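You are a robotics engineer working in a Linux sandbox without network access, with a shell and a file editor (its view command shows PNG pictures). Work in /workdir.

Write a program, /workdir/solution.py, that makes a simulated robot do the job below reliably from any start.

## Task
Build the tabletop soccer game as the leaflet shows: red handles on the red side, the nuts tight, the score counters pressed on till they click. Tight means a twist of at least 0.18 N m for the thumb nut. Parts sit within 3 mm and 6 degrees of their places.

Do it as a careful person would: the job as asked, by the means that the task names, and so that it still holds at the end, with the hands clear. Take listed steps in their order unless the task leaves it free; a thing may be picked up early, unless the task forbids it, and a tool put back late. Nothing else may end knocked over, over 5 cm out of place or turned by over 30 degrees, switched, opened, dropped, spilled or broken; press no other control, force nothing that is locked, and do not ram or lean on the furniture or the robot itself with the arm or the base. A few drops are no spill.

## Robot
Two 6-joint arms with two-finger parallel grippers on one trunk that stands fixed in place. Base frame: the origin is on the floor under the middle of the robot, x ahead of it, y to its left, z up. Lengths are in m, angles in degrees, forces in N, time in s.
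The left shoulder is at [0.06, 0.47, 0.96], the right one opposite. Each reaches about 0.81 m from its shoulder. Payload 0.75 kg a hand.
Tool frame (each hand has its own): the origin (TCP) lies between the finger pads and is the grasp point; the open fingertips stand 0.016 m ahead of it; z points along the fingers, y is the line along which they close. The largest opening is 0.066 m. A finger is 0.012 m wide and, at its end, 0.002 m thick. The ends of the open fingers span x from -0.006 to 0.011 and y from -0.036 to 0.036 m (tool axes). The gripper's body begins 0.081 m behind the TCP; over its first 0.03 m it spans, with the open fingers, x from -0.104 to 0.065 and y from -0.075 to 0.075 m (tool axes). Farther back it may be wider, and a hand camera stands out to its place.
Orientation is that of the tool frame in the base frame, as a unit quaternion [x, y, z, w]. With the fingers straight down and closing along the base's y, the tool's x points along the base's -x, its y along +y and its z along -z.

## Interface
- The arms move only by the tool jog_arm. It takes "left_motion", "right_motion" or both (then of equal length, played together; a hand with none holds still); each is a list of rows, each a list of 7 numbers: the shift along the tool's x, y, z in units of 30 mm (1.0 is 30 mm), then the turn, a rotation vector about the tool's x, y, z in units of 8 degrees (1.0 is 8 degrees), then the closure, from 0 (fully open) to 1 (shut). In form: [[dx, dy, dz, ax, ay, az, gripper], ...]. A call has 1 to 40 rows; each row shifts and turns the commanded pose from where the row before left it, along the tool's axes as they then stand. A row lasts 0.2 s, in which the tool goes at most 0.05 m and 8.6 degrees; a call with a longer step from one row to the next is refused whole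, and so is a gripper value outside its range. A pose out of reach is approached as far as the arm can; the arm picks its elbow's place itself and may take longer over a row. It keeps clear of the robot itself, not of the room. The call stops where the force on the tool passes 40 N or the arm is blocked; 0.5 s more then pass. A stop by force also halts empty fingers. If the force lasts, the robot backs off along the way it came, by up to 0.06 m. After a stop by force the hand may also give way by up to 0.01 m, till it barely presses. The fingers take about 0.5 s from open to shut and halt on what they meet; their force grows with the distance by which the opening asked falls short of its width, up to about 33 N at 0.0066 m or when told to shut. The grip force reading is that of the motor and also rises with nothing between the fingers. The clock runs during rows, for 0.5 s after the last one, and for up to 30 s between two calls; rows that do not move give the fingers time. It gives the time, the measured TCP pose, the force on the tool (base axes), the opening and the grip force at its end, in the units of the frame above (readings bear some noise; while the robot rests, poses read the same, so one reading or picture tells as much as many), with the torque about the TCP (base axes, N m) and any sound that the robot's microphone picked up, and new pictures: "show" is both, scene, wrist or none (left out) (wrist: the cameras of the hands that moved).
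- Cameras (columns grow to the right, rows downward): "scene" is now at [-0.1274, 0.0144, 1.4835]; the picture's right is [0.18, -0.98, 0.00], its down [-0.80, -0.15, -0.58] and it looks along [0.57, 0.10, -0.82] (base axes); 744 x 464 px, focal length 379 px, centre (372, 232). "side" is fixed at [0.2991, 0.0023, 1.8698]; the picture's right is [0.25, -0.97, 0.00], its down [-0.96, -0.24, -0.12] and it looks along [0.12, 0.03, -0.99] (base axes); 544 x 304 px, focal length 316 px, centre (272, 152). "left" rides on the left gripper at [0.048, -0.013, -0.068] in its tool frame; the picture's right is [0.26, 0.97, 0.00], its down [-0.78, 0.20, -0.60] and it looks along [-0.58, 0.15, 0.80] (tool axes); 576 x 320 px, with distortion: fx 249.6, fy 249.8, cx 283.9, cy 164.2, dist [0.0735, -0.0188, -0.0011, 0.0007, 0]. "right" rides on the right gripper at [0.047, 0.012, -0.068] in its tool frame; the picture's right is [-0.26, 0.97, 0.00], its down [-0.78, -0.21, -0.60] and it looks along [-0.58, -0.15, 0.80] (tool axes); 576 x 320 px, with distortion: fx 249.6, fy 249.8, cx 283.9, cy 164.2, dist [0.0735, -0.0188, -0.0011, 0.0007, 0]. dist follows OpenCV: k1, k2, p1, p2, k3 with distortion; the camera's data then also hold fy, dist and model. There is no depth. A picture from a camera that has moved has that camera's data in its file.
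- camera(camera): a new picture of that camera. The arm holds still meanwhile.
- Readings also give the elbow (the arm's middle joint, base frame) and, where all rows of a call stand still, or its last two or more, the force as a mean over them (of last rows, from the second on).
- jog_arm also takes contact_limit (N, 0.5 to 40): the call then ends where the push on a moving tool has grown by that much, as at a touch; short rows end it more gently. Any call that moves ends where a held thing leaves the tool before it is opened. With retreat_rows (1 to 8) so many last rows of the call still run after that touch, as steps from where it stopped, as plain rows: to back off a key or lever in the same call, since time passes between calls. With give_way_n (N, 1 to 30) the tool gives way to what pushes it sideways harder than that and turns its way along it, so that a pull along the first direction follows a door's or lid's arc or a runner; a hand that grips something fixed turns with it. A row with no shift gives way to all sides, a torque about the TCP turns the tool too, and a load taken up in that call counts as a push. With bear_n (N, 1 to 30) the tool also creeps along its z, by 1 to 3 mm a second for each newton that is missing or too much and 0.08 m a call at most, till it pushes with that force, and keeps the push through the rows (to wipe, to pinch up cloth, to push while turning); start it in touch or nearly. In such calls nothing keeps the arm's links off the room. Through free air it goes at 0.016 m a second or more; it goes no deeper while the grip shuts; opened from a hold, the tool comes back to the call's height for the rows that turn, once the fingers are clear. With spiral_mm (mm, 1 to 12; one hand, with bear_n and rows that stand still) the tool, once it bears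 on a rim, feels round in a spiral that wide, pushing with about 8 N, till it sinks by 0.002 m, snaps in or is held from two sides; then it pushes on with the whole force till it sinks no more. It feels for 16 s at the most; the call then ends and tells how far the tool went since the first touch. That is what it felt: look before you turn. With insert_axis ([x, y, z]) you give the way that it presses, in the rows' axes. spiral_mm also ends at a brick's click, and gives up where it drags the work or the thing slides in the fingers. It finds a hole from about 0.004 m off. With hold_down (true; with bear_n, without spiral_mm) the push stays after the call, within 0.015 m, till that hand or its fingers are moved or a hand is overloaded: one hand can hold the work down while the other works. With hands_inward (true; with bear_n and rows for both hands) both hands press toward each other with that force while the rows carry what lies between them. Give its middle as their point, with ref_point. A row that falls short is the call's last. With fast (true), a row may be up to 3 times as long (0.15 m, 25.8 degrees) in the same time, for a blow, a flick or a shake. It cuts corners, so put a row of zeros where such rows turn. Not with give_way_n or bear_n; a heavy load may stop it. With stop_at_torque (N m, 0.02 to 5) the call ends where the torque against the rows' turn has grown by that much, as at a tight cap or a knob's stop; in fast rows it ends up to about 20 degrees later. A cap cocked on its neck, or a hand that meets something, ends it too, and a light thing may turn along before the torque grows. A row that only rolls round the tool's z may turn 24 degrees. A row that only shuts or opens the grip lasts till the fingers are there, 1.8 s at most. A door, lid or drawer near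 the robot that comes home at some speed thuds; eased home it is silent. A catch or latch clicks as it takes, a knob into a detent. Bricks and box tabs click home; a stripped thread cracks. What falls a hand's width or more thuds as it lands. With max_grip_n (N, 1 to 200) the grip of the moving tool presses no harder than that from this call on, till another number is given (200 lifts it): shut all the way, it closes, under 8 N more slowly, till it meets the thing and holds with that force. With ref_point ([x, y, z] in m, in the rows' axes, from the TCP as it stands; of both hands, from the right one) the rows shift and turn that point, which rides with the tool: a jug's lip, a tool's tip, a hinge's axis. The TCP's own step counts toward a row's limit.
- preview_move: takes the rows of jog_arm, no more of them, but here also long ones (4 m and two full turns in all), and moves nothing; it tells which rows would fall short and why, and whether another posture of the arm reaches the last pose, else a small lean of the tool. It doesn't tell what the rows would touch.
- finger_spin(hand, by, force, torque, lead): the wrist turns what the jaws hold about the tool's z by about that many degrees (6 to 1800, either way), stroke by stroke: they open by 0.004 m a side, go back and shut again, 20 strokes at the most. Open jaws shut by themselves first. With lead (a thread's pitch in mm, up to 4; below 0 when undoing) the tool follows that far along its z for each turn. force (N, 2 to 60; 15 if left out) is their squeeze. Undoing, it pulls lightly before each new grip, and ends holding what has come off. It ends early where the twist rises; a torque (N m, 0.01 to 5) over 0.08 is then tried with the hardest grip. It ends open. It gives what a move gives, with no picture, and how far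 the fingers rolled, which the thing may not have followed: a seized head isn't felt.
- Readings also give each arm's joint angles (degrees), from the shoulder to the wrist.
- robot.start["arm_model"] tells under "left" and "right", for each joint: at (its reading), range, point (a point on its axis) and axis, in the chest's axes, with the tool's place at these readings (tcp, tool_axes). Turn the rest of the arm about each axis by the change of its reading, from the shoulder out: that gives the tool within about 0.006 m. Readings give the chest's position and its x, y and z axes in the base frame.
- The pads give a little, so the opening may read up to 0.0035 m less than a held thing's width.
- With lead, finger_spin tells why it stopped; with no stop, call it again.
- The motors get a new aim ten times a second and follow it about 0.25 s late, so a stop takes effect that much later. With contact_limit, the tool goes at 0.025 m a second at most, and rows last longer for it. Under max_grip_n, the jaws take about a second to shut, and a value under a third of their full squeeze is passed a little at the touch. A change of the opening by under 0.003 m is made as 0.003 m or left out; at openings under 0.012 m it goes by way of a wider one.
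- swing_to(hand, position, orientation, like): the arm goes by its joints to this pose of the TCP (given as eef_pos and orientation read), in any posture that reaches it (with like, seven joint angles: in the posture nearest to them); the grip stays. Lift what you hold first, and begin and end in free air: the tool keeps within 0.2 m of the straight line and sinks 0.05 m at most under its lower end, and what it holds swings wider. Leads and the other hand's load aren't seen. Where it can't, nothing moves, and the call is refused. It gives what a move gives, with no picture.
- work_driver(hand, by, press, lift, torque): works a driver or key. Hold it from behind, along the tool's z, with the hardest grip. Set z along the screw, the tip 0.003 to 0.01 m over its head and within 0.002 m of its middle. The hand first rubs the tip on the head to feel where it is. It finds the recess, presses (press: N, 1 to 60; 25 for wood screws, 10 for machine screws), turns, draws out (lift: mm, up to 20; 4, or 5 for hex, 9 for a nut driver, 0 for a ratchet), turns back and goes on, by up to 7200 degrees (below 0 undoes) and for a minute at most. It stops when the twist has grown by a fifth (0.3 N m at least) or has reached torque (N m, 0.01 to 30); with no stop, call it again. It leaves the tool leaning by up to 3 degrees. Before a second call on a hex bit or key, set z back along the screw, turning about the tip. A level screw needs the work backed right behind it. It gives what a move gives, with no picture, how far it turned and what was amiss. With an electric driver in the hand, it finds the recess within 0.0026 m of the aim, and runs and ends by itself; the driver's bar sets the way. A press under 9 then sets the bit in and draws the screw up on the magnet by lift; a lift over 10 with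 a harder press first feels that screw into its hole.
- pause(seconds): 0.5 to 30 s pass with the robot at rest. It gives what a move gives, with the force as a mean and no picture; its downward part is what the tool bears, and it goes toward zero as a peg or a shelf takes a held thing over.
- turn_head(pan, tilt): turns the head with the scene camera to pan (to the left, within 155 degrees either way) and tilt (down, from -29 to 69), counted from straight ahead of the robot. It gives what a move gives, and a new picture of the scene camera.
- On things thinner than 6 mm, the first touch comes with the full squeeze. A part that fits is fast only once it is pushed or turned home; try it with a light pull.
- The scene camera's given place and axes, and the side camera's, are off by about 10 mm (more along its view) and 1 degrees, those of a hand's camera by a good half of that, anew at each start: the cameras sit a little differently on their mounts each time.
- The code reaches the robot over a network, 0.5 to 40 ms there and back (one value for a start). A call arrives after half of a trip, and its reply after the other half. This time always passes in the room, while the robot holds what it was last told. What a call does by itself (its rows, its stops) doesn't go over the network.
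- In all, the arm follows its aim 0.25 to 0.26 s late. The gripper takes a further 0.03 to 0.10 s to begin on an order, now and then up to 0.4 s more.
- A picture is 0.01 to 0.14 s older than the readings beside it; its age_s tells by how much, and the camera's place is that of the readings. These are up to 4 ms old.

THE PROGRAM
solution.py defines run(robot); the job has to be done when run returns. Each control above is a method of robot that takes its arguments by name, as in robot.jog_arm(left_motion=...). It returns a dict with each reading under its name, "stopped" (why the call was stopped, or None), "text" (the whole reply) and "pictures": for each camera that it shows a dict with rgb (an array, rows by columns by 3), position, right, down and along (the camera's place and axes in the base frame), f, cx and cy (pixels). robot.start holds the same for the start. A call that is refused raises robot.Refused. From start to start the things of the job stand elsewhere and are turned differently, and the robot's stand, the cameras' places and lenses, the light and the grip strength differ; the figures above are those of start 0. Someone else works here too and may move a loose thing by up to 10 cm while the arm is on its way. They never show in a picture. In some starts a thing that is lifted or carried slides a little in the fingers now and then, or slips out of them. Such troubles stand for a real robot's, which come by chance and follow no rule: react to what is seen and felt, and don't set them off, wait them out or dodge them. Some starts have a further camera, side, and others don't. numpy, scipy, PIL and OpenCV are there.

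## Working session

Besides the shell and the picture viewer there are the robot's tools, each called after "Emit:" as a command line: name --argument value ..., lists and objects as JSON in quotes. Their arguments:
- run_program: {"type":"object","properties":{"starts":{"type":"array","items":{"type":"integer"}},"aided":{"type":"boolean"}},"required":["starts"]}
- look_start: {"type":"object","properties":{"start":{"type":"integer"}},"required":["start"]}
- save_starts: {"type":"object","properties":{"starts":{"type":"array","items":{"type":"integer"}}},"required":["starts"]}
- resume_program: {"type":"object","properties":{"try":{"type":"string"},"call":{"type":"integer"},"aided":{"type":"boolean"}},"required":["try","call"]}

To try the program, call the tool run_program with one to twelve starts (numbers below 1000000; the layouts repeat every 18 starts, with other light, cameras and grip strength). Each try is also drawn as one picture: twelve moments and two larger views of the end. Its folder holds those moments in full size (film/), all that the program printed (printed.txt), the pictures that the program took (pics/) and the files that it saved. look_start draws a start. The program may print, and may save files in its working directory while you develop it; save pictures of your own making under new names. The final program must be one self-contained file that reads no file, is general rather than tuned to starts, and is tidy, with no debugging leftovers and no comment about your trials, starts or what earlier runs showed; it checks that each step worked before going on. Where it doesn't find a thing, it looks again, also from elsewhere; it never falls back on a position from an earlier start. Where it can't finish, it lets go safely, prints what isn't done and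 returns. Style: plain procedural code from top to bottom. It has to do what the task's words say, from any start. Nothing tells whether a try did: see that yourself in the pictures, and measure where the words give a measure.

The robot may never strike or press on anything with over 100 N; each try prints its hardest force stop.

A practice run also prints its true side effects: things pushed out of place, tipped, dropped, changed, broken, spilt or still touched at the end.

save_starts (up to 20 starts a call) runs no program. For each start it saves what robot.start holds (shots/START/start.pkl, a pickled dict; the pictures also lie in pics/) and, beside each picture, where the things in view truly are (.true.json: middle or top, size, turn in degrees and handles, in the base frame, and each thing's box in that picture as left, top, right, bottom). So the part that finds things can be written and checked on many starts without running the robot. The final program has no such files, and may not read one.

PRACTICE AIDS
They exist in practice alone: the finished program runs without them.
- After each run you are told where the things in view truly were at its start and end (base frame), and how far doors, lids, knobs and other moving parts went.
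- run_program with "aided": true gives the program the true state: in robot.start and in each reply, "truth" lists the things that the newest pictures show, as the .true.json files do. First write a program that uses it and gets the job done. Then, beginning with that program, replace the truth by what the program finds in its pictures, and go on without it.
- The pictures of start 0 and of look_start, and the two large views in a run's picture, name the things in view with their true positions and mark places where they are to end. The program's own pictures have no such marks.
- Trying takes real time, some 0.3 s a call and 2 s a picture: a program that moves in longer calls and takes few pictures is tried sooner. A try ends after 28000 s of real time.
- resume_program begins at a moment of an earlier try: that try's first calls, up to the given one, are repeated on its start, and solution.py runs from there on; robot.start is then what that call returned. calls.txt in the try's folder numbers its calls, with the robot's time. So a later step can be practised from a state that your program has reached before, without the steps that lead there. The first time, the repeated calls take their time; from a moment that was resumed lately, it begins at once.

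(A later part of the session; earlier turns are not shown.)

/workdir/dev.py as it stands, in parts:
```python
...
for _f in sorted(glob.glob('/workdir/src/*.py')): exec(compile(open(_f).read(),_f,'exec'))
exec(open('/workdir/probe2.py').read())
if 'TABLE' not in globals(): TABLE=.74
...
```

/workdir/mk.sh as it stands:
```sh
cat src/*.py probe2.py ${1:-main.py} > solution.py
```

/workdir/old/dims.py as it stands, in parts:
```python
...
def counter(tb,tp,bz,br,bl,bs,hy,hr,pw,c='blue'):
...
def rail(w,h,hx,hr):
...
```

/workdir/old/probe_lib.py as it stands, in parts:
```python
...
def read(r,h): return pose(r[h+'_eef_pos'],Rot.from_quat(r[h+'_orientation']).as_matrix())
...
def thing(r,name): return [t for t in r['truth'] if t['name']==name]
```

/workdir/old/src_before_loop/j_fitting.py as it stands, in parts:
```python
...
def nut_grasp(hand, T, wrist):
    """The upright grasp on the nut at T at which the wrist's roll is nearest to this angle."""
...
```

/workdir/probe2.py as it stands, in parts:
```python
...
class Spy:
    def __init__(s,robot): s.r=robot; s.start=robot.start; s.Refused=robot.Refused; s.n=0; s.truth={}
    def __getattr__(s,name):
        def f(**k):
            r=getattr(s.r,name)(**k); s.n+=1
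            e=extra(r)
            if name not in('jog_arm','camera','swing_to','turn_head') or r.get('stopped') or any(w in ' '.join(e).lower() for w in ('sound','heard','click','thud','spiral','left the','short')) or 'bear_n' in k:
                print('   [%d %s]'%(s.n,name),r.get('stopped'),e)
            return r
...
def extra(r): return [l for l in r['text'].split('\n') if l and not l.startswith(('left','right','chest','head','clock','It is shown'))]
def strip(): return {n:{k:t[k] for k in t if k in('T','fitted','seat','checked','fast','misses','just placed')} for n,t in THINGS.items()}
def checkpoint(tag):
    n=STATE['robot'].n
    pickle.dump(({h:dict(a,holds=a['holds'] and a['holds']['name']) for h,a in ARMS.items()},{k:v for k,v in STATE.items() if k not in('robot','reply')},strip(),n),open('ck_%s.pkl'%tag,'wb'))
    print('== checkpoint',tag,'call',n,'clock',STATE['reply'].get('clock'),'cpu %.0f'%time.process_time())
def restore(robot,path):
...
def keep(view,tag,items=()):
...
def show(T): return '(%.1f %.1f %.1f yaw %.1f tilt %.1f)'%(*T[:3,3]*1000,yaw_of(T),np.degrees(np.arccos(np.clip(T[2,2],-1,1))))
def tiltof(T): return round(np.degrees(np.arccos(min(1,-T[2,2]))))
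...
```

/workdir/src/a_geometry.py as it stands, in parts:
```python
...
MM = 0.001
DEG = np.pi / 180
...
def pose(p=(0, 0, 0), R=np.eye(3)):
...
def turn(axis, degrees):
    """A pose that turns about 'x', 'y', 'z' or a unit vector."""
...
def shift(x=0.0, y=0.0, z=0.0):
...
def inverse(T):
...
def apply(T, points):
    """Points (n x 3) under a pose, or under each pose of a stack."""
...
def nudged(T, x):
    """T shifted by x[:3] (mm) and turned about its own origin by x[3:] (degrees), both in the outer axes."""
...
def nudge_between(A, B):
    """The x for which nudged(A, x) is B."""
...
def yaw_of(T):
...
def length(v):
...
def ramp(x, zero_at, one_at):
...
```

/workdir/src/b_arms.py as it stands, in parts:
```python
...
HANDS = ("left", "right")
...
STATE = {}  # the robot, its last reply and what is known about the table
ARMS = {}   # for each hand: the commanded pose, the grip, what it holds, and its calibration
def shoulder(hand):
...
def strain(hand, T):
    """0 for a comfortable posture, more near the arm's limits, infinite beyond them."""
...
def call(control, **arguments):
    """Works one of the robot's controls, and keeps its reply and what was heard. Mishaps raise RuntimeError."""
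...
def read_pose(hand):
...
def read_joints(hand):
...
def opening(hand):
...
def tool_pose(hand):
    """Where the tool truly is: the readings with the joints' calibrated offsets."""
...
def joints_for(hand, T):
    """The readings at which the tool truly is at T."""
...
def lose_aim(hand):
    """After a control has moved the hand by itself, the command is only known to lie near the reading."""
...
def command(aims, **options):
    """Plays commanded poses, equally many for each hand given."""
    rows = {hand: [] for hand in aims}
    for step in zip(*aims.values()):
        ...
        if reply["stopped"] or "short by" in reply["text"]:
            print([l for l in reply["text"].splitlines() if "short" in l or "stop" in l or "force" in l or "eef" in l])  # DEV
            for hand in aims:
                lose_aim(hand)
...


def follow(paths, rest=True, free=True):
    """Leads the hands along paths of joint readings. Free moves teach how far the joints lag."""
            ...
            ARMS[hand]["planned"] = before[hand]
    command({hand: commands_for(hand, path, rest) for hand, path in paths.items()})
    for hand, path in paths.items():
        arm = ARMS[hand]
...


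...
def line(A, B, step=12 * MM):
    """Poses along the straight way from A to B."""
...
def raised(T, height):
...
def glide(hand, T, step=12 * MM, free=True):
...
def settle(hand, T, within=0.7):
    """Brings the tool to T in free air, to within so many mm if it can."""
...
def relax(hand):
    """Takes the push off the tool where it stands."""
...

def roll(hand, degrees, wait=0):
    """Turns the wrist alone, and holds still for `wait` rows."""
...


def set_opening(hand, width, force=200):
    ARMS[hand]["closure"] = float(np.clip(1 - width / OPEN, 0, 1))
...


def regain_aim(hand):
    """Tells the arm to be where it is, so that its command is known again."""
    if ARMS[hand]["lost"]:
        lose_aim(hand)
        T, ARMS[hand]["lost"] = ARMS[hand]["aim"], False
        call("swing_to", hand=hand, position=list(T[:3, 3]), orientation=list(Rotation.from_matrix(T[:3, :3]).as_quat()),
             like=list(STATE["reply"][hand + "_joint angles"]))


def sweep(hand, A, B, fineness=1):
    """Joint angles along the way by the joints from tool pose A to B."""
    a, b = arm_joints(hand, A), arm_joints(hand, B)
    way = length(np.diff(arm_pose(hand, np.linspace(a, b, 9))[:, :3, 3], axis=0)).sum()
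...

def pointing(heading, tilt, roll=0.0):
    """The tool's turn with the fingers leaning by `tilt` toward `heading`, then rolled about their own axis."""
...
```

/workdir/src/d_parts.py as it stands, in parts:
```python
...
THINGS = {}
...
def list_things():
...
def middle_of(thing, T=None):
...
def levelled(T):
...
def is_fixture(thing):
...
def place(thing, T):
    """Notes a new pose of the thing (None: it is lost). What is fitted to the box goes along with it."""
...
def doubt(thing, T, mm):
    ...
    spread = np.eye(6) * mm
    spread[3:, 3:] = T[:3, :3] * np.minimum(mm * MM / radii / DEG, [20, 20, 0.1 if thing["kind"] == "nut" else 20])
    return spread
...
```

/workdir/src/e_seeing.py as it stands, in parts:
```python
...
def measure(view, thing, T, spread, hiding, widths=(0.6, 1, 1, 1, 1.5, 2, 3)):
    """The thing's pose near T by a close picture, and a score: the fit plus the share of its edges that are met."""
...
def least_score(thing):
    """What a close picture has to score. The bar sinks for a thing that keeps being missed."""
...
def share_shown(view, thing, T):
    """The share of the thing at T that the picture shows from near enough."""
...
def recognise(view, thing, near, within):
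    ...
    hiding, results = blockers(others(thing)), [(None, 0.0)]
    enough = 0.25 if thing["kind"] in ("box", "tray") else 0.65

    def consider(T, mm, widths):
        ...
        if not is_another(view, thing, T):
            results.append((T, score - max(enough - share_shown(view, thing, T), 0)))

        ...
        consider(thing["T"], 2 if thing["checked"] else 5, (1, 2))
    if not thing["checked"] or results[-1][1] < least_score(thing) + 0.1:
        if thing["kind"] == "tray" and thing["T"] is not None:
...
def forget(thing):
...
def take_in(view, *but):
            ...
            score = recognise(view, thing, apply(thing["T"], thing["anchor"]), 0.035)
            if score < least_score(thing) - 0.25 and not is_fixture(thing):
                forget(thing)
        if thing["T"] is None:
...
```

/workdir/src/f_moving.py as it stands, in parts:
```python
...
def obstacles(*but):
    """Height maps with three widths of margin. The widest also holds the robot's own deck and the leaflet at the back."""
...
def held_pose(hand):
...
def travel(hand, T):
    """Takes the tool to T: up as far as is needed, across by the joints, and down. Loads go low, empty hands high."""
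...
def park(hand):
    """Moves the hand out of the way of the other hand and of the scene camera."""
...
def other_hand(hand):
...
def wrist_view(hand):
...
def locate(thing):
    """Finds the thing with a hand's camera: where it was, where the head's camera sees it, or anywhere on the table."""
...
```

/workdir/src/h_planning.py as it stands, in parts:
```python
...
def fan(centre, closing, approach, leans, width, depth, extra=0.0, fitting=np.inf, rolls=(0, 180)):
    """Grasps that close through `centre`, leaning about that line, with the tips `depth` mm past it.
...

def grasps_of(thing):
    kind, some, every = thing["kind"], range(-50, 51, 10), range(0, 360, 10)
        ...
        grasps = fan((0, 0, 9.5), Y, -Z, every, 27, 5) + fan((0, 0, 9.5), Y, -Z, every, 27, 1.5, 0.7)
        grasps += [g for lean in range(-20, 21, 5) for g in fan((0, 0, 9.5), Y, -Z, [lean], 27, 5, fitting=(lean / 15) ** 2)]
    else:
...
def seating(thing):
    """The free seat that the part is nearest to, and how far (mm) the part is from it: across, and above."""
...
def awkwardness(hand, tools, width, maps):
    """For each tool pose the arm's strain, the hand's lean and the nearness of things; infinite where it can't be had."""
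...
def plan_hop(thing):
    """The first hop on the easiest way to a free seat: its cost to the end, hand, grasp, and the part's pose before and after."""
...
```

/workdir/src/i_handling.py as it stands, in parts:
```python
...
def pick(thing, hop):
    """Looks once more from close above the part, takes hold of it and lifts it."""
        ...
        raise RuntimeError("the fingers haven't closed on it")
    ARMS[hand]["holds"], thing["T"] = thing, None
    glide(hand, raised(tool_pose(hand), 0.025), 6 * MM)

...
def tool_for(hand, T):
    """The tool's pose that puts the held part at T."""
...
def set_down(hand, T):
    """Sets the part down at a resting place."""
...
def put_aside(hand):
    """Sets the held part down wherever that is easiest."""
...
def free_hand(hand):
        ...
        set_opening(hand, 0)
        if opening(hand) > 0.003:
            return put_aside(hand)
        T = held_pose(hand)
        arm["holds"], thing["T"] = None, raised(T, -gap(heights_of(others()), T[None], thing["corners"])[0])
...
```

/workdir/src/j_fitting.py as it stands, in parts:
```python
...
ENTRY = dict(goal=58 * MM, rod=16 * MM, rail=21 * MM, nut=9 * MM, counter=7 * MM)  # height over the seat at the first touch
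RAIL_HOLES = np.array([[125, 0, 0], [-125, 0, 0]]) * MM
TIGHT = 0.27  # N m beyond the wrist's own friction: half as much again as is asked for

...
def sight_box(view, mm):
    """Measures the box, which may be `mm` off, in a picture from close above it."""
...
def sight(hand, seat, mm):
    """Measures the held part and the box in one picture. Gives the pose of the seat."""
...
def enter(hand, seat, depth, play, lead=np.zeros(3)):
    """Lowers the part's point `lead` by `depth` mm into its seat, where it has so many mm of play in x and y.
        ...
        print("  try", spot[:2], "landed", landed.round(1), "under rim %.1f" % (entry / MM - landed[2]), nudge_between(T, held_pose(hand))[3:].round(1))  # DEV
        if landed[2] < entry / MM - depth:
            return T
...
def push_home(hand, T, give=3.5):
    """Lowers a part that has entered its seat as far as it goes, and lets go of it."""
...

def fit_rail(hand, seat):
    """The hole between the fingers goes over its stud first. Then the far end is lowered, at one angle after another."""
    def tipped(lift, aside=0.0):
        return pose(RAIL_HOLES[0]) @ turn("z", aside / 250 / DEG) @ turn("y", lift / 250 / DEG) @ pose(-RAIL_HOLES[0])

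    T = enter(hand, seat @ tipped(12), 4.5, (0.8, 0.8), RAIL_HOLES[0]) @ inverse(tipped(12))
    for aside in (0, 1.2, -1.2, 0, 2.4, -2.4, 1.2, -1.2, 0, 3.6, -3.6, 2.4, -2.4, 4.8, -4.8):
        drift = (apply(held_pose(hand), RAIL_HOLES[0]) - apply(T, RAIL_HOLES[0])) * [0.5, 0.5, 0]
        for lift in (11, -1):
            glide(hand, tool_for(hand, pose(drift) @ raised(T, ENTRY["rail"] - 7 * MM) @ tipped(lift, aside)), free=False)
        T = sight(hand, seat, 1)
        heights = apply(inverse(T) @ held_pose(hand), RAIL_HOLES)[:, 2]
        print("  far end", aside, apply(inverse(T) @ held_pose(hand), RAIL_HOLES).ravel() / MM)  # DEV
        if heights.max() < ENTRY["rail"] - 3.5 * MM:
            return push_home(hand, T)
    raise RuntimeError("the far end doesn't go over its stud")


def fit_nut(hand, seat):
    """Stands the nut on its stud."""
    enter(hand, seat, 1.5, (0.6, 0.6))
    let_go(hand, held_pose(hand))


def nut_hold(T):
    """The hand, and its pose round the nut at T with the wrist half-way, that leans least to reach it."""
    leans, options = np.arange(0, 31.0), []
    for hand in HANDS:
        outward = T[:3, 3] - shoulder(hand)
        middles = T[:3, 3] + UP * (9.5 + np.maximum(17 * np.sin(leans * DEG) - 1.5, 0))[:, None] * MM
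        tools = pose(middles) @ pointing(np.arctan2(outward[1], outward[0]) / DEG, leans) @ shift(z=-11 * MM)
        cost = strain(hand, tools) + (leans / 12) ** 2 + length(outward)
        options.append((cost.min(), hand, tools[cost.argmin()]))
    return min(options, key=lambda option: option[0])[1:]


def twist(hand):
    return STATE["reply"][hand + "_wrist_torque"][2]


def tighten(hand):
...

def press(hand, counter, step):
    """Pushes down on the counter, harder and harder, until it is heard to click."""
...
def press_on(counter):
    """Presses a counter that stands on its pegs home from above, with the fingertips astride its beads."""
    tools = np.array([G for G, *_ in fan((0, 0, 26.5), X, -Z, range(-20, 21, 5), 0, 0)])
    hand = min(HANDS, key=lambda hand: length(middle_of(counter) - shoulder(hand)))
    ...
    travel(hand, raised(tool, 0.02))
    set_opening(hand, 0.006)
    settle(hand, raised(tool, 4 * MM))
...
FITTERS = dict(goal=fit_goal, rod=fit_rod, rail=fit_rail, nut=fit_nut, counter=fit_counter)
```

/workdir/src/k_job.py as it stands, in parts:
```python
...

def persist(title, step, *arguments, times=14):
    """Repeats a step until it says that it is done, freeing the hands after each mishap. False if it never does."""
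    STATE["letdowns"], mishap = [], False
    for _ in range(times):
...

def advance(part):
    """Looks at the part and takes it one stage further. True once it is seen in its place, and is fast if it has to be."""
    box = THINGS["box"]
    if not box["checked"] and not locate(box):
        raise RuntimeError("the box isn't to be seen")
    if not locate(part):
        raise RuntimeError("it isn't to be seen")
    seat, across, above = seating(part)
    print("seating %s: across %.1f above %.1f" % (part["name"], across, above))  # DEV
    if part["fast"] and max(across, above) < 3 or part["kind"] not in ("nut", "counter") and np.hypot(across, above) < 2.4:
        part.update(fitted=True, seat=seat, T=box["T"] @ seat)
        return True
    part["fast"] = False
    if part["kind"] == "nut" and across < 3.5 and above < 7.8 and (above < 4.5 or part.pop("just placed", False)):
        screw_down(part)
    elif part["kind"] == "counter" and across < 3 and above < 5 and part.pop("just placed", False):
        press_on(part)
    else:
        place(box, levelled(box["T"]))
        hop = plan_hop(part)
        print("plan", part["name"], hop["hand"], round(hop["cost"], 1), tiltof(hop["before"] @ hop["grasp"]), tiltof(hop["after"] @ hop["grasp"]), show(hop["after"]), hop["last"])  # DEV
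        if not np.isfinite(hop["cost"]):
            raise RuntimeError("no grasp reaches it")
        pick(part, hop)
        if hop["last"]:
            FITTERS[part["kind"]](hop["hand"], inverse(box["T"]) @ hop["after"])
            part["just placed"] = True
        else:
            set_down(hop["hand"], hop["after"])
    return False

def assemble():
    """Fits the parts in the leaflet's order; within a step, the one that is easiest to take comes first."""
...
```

```bash
cd /workdir; cp -r src old/src_034; python - <<'E'
import re
def sub(f,a,b,n=1):
    s=open(f).read(); assert a in s,(f,a); open(f,'w').write(s.replace(a,b,n))
def between(f,a,b,new):
    s=open(f).read(); i=s.index(a); j=s.index(b,i) if b else len(s); open(f,'w').write(s[:i]+new+s[j:])

# arms
f='src/b_arms.py'
sub(f,'def follow(paths, rest=True, free=True):','def follow(paths, rest=True, free=True, **options):')
sub(f,'for hand, path in paths.items()})\n','for hand, path in paths.items()}, **options)\n')
between(f,'def roll(hand, degrees','def set_opening','')
between(f,'def regain_aim','def sweep','''def regain_aim(hand):
    """Tells the arm to be where it is, so that its command is known again."""
    for _ in range(3):
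        if ARMS[hand]["lost"]:
            lose_aim(hand)
            T = ARMS[hand]["aim"]
            reply = call("swing_to", hand=hand, position=list(T[:3, 3]), orientation=list(Rotation.from_matrix(T[:3, :3]).as_quat()),
                         like=list(STATE["reply"][hand + "_joint angles"]))
            ARMS[hand]["lost"] = bool(reply["stopped"])


''')
sub(f,'''            print([l for l in reply["text"].splitlines() if "short" in l or "stop" in l or "force" in l or "eef" in l])  # DEV\n''','''            print([l[:60] for l in reply["text"].splitlines() if "short" in l or l.startswith((hand + "_ft", hand + "_eef"))])  # DEV\n''')

# parts
f='src/d_parts.py'
sub(f,'''    spread[3:, 3:] = T[:3, :3] * np.minimum(mm * MM / radii / DEG, [20, 20, 0.1 if thing["kind"] == "nut" else 20])''',
'''    most = dict(nut=(20, 20, 0.1), rail=(4, 20, 20)).get(thing["kind"], 20)
    spread[3:, 3:] = T[:3, :3] * np.minimum(mm * MM / radii / DEG, most)''')

# seeing
f='src/e_seeing.py'
sub(f,'''            results.append((T, score - max(enough - share_shown(view, thing, T), 0)))''','''            results.append((T, score * ramp(share_shown(view, thing, T), 0, enough)))''')
sub(f,'''    enough = 0.25 if thing["kind"] in ("box", "tray") else 0.65''','''    enough = 0.25 if is_fixture(thing) else 0.6''')
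sub(f,'''    if not thing["checked"] or results[-1][1] < least_score(thing) + 0.1:''','''    if results[-1][1] < least_score(thing) + (0.1 if thing["checked"] else 0.3 if thing["kind"] == "box" else 9):''')
sub(f,'''            if score < least_score(thing) - 0.25 and not is_fixture(thing):
                forget(thing)''','''            if score < least_score(thing) - 0.25:
                thing["checked"] = False
                if not is_fixture(thing):
                    forget(thing)''')

# planning: the nut's fitting grasp lies on the wrist's axis
f='src/h_planning.py'
sub(f,'''        grasps += [g for lean in range(-20, 21, 5) for g in fan((0, 0, 9.5), Y, -Z, [lean], 27, 5, fitting=(lean / 15) ** 2)]''',
'''        grasps += [(nut_grasp(lean), 27 * MM, 0, (lean / 15) ** 2) for lean in range(-25, 26, 5)]''')
sub(f,'''def grasps_of(thing):''','''def nut_grasp(lean):
    """The nut lies on the wrist's axis, and the fingertips' low corner stays over the rail."""
    return shift(z=(9.5 + 7.5 * np.sin(np.abs(lean) * DEG)) * MM) @ pointing(0, lean) @ shift(z=-11 * MM)


def grasps_of(thing):''')

# handling
f='src/i_handling.py'
sub(f,'''        if opening(hand) > 0.003:
            return put_aside(hand)
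''','''        if opening(hand) > 0.003 and arm.pop("may carry", False):
            return put_aside(hand)
''')
sub(f,'''    ARMS[hand]["holds"], thing["T"] = thing, None
''','''    ARMS[hand].update({"holds": thing, "may carry": True})
    thing["T"] = None
''')

# fitting
f='src/j_fitting.py'
sub(f,'''TIGHT = 0.27  # N m beyond the wrist's own friction: half as much again as is asked for''','''TIGHT = 0.3  # N m at the wrist, which leaves room for its friction over the 0.18 that are asked for''')
sub(f,'''        if landed[2] < entry / MM - depth:''','''        if entry / MM - landed[2] > depth - 1.5 * (length(landed[:2] / play) < 0.7):''')
between(f,'def fit_rail','def press(hand','''def fit_rail(hand, seat):
    """The hole between the fingers goes over its stud first. Then the far end is lowered."""
    def tipped(lift):
        return pose(RAIL_HOLE) @ turn("y", lift / 250 / DEG) @ pose(-RAIL_HOLE)

    T = enter(hand, seat @ tipped(12), 4.5, (0.8, 0.8), RAIL_HOLE) @ inverse(tipped(12))
    drift = (apply(held_pose(hand), RAIL_HOLE) - apply(T, RAIL_HOLE)) * [0.5, 0.5, 0]
    glide(hand, tool_for(hand, pose(drift) @ raised(T, ENTRY["rail"] - 7 * MM) @ tipped(-1)), free=False)
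    push_home(hand, sight(hand, seat, 1))


def hover_for(thing, tools, width):
    """Brings the hand that does it best over the easiest of these poses. Gives the hand and that pose."""
    maps = obstacles(thing)
    costs = {hand: awkwardness(hand, tools, width, maps) for hand in HANDS}
    hand = min(HANDS, key=lambda hand: costs[hand].min())
    if not np.isfinite(costs[hand].min()):
        raise RuntimeError("no hand reaches it")
    park(other_hand(hand))
    travel(hand, raised(tools[costs[hand].argmin()], 0.025))
    return hand, tools[costs[hand].argmin()]


def drop_rail_end(rail, seat):
    """One end of the rail lies on top of its stud. The fingers close on it there, which centres it, and let it drop."""
    box = THINGS["box"]
    high = max(apply(rail["T"], [RAIL_HOLE, -RAIL_HOLE]), key=lambda hole: hole[2])
    end = np.sign(apply(inverse(box["T"]), high)[0]) * RAIL_HOLE / MM + (0, 0, 27)
    grasps = np.array([G for G, *_ in fan(end, Y, -Z, range(-30, 31, 10), 20, 3)])
    hand, tool = hover_for(rail, box["T"] @ seat @ grasps, 0.02)
    set_opening(hand, 0.044)
    tool = inverse(box["T"]) @ tool
    tool = sight_box(wrist_view(hand), 2) @ tool
    settle(hand, tool)
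    set_opening(hand, 0)
    set_opening(hand, 0.034)
    glide(hand, raised(tool_pose(hand), 0.025), 6 * MM)


def stroke_for(hand, T, grasp):
    """The tool's poses along the longest clockwise turn that the arm can give a nut that stands at T."""
    tools = pose(T[:3, 3]) @ turn("z", np.arange(360, -360, -3.9)) @ grasp
    bounds = np.flatnonzero(np.diff(np.r_[0, strain(hand, tools) < 0.85, 0])).reshape(-1, 2)
    first, last = max(bounds, key=lambda pair: pair[1] - pair[0], default=(0, 0))
    spare = max(last - first - 80, 0) // 2
    return tools[first + spare:last - spare][:80]


def swing(hand, tools, **options):
    follow({hand: joints_for(hand, tools)}, rest=False, free=False, **options)


def give_stroke(hand, tools):
    """Turns the gripped nut, bearing lightly on it. True if the twist has risen."""
    try:
        swing(hand, raised(tools[::-2][::-1], -1.2 * MM), stop_at_torque=0.13)
    except RuntimeError:
        if "torque" not in str(STATE["reply"]["stopped"]):
            raise
        regain_aim(hand)
        return True
    print("    stroke", len(tools), opening(hand), STATE["reply"][hand + "_ft_force"], round(twist(hand), 2), nudge_between(tools[-1], tool_pose(hand)).round(1))  # DEV
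    return False


def fit_nut(hand, seat):
    """Sets the nut on its stud and gives it a first turn."""
    box, nut = THINGS["box"], ARMS[hand]["holds"]
    tools = stroke_for(hand, box["T"] @ seat, inverse(ARMS[hand]["grip"]))
    if len(tools):
        seat = seat @ turn("z", yaw_of(tools[0] @ ARMS[hand]["grip"]) - yaw_of(box["T"] @ seat))
    enter(hand, seat, 1.8, (0.6, 0.6))
    relax(hand)
    T = held_pose(hand)
    ARMS[hand]["holds"], nut["T"], nut["started"] = None, T, True
    tools = pose(T[:3, 3]) @ turn("z", -3.9 * np.arange(len(tools))) @ pose(-T[:3, 3]) @ tool_pose(hand)
    tools = tools[np.logical_and.accumulate(np.isfinite(strain(hand, tools)))]
    if len(tools):
        give_stroke(hand, tools)
    relax(hand)
    set_opening(hand, 0.038)
    glide(hand, raised(tool_pose(hand), 0.025), 6 * MM)


def twist(hand):
    return STATE["reply"][hand + "_wrist_torque"] @ read_pose(hand)[:3, 2]


def tighten(hand, tools):
    """Twists the gripped nut, a little at a time. True if it is tight, False if it still runs freely."""
    twists = []
    for tool in line(tools[0], tools[min(len(tools) - 1, 20)], 1, 2.0):
        swing(hand, [tool] * 3)
        twists.append(twist(hand))
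        if np.mean(twists[-2:]) > TIGHT or (len(twists) > 8 and max(twists[-3:]) < 0.1):
            break
    print("  tighten", np.round(twists, 2), opening(hand), STATE["reply"][hand + "_ft_force"])  # DEV
    return np.mean(twists[-2:]) > TIGHT


def screw_down(nut):
    """Runs the nut down its stud stroke by stroke, and tightens it once the twist rises."""
    options = [(hand, lean, len(stroke_for(hand, nut["T"], nut_grasp(lean)))) for hand in HANDS for lean in (0, 15, 20, 25, 30)]
    hand, lean, steps = max(options, key=lambda option: option[2] - 0.3 * option[1] - length(middle_of(nut) - shoulder(option[0])))
    if steps < 8:
        raise RuntimeError("its stud is out of reach")
    park(other_hand(hand))
    travel(hand, raised(stroke_for(hand, nut["T"], nut_grasp(lean))[0], 0.025))
    set_opening(hand, 0.038)
    snug, turned, heights = False, 0, []
    while not nut["fast"] and len(heights) < 45:
        view = wrist_view(hand)
        T, score = measure(view, nut, nut["T"], np.diag([2, 2, 1, 1, 1, 0.01]), (), (1, 2))
        keep(view, "spin", [(nut, T)])  # DEV
        print("  nut", hand, lean, round(score, 2), show(T))  # DEV
        if score < least_score(nut) - 0.25:
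            raise RuntimeError("it isn't where it was")
        nut["T"], tools = T, stroke_for(hand, T, nut_grasp(lean))
        heights.append(T[2, 3])
        if turned > 1200 and not snug and heights[1] - heights[-1] < turned / 900 * MM - 0.5 * MM:
            nut["started"] = False
            raise RuntimeError("it doesn't take the thread")
        settle(hand, tools[0], 1.2)
        set_opening(hand, 0)
        if snug:
            snug, nut["fast"] = False, tighten(hand, tools)
        else:
            snug = give_stroke(hand, tools)
            turned += 0 if snug else 3.9 * len(tools)
        relax(hand)
        set_opening(hand, 0.038)
        reached = length(joints_for(hand, tools) - read_joints(hand)).argmin()
        if not nut["fast"]:
            swing(hand, tools[:reached + 1:4][::-1])
    glide(hand, raised(tool_pose(hand), 0.025), 6 * MM)


''')
sub(f,'RAIL_HOLES = np.array([[125, 0, 0], [-125, 0, 0]]) * MM','RAIL_HOLE = np.array([125, 0, 0]) * MM')
between(f,'    tools = np.array([G for G, *_ in fan((0, 0, 26.5)','    set_opening(hand, 0.006)','''    hand, tool = hover_for(counter, counter["T"] @ np.array([G for G, *_ in fan((0, 0, 26.5), X, -Z, range(-20, 21, 5), 0, 0)]), 0)
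''')
sub(f,'''    for tool in line(tools[0], tools[min(len(tools) - 1, 20)], 1, 2.0):
        swing(hand, [tool] * 3)''','''    for tool in [T for pair in zip(tools, tools[1:20]) for T in (nudged(pair[0], nudge_between(*pair) / 2), pair[1])]:
        swing(hand, np.array([tool] * 3))''')

f='src/k_job.py'
between(f,'def advance','def assemble','''def advance(part):
    """Looks at the part and takes it one stage further. True once it is seen in its place, and is fast if it has to be."""
    box, kind = THINGS["box"], part["kind"]
    if not locate(part):
        raise RuntimeError("it isn't to be seen")
    if not box["checked"] and not locate(box):
        raise RuntimeError("the box isn't to be seen")
    seat, across, above = seating(part)
    print("seating %s: across %.1f above %.1f" % (part["name"], across, above))  # DEV
    if across < SEATED[kind][0] and -6 < above < SEATED[kind][1] and (part["fast"] or kind not in ("nut", "counter")):
        part.update(fitted=True, seat=seat, T=box["T"] @ seat)
        return True
    part["fast"] = False
    place(box, levelled(box["T"]))
    try:
        if kind == "nut" and across < 6 and above < 12 and (above < 4.5 or part.get("started")):
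            screw_down(part)
        elif kind == "rail" and across < 9 and 15 < above < 26 and abs(part["T"][2, 0]) > 0.04 and part.pop("started", False):
            drop_rail_end(part, seat)
        elif kind == "counter" and across < 3 and above < 5 and part.pop("started", False):
            press_on(part)
        else:
            move(part)
    finally:
        box["checked"] = False
    return False


''')
sub(f,'def advance','''def move(part):
    """Picks the part up and fits it, or sets it down where it can be taken the right way."""
    hop = plan_hop(part)
    print("plan", part["name"], hop["hand"], round(hop["cost"], 1), tiltof(hop["before"] @ hop["grasp"]), tiltof(hop["after"] @ hop["grasp"]), show(hop["after"]), hop["last"])  # DEV
    if not np.isfinite(hop["cost"]):
        raise RuntimeError("no grasp reaches it")
    pick(part, hop)
    if hop["last"]:
        FITTERS[part["kind"]](hop["hand"], inverse(THINGS["box"]["T"]) @ hop["after"])
    else:
        set_down(hop["hand"], hop["after"])
    part["started"] = hop["last"]


def advance''')
sub(f,'''

def persist''','''SEATED = dict(goal=(2.4, 2.4), rod=(2.4, 6), rail=(3.5, 6), nut=(3, 3), counter=(3, 3))  # mm across and above, as seen


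def persist''')
E
sed -i 's/^SEATED/SEATED/' src/k_job.py; sed -n 1,14p src/k_job.py
python - <<'E'
s=open('/workdir/probe2.py').read()
s=s.replace("def __init__(s,robot): s.r=robot;","def __init__(s,robot):\n        import sys; sys.stdout=open('log.txt','a',buffering=1); s.r=robot;")
s=s.replace("'just placed'","'started'")
s=s.replace("print('   [%d %s]'%(s.n,name),r.get('stopped'),e)","print('   [%d %s]'%(s.n,name),[l[:110] for l in e if not l.startswith('stops so far')])")
s=s.replace("strip(),n),open('ck_%s.pkl'%tag,'wb'))","strip(),n),open('ck_%s.pkl'%tag,'wb')); open('ck.txt','a').write('%s %s\\n'%(tag,mark(STATE['reply'])))")
s+='''def mark(r): return ('%.3f %.3f '%(r['left_eef_pos'][0],r['right_eef_pos'][1]))+'%.3f'%r['left_eef_pos'][2]
'''
open('/workdir/probe2.py','w').write(s)
E
python -c "from dev import *; list_things(); print('ok')"
```

```text
# ---------------------------------------------------------------- the job

STEPS = [("red goal", "blue goal"), ("red keeper rod", "blue keeper rod"), ("red striker rod", "blue striker rod"),
         ("rail 1", "rail 2"), ("nut 1", "nut 2", "nut 3", "nut 4"), ("red counter", "blue counter")]
SEATED = dict(goal=(2.4, 2.4), rod=(2.4, 6), rail=(3.5, 6), nut=(3, 3), counter=(3, 3))  # mm across and above, as seen


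def persist(title, step, *arguments, times=14):
    """Repeats a step until it says that it is done, freeing the hands after each mishap. False if it never does."""
    STATE["letdowns"], mishap = [], False
    for _ in range(times):
        try:
ok
```

```bash
cd /workdir; cat > m_x.py <<'E'
_seats=seats_of
def seats_of(t): return [s for s in _seats(t) if s[1,3]>0] if t['kind'] in('rail','nut') else _seats(t)
_wv=wrist_view
def wrist_view(hand):
    v=_wv(hand); p=v['tool'][:3,3]
    L=[(t['name'][:9],t['centre'],t['yaw'],t['tilt']) for t in STATE['reply'].get('truth',[]) if t['name']=='soccer game box' or (t['name']=='thumb nut' and length(np.array(t['centre'])-p)<0.05)]
    if len(L)>1: print('      TRUE',L,'j6 %.1f'%read_joints(hand)[5])
    return v
_t=tighten
def tighten(hand,tools):
    ok=_t(hand,tools)
    if ok and not STATE.get('over'):
        STATE['over']=True
        checkpoint('tight'); wrist_view(hand)
        k=length(joints_for(hand, tools) - read_joints(hand)).argmin()
        for T in tools[k+1:k+16]:
            swing(hand,np.array([T])); a=twist(hand); swing(hand,np.array([T]*4)); print('   over %.2f %.2f'%(a,twist(hand)),opening(hand)); wrist_view(hand)
    return ok
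def run(robot):
    robot = Spy(robot)
    restore(robot,'/workdir/runs/035_start9/ck_box.pkl')
    for n in ('rail 2','nut 1','nut 4'):
        persist(n,advance,THINGS[n],times=5); checkpoint(n.replace(' ','_'))
    persist("hands", clear_hands, times=4)
E
sh mk.sh m_x.py
```

```text
(no output)
```

Emit:
resume_program --try "035_start9" --call 128 --aided true

```text
start 9: the program ran to its end; ended at 2377 s after 1170 calls; force stops 2, the hardest at 40 N; side effects: none; picture: runs/036_start9/film.png
truly, at the start (base frame, m): soccer game box middle [0.515, 0.13, 0.784], turned -96.0 degrees; red keeper rod middle [0.559, 0.434, 0.787], turned -81.0 degrees; blue striker rod middle [0.543, 0.539, 0.787], turned -81.0 degrees; red striker rod middle [0.567, 0.379, 0.787], turned -81.0 degrees; blue keeper rod middle [0.551, 0.485, 0.787], turned -81.0 degrees; red goal middle [0.66, -0.176, 0.783], turned 83.0 degrees; top rail middle [0.535, -0.248, 0.762], turned 0.0 degrees; blue goal middle [0.529, -0.174, 0.783], turned -90.0 degrees; top rail middle [0.553, -0.338, 0.757], turned 15.0 degrees; red score counter middle [0.364, -0.113, 0.754], turned 169.0 degrees; thumb nut middle [0.658, -0.076, 0.755], turned 40.0 degrees; thumb nut middle [0.61, -0.097, 0.755], turned -90.0 degrees; blue score counter middle [0.432, -0.146, 0.756], turned 43.0 degrees; thumb nut middle [0.55, -0.097, 0.755], turned -90.0 degrees; thumb nut middle [0.494, -0.086, 0.755], turned 5.0 degrees; soccer parts board middle [0.535, -0.2, 0.748], turned -90.0 degrees
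truly, at the end (base frame, m): soccer game box middle [0.404, 0.2, 0.784], turned -93.0 degrees; red keeper rod middle [0.56, 0.458, 0.787], turned -89.0 degrees; blue striker rod middle [0.557, 0.562, 0.787], turned -89.0 degrees; red striker rod middle [0.561, 0.401, 0.787], turned -89.0 degrees; blue keeper rod middle [0.559, 0.508, 0.787], turned -89.0 degrees; red goal middle [0.66, -0.176, 0.783], turned 83.0 degrees; top rail middle [0.486, 0.197, 0.814], turned 87.0 degrees; blue goal middle [0.544, -0.28, 0.767], turned 180.0 degrees; top rail middle [0.553, -0.338, 0.757], turned 15.0 degrees; red score counter middle [0.364, -0.113, 0.754], turned 169.0 degrees; thumb nut middle [0.658, -0.076, 0.755], turned 40.0 degrees; thumb nut middle [0.61, -0.097, 0.755], turned -90.0 degrees; blue score counter middle [0.432, -0.146, 0.756], turned 35.0 degrees; thumb nut middle [0.491, 0.321, 0.827], turned -26.0 degrees; thumb nut middle [0.479, 0.071, 0.827], turned -54.0 degrees; rod rack middle [0.563, 0.484, 0.772], turned -89.0 degrees
```

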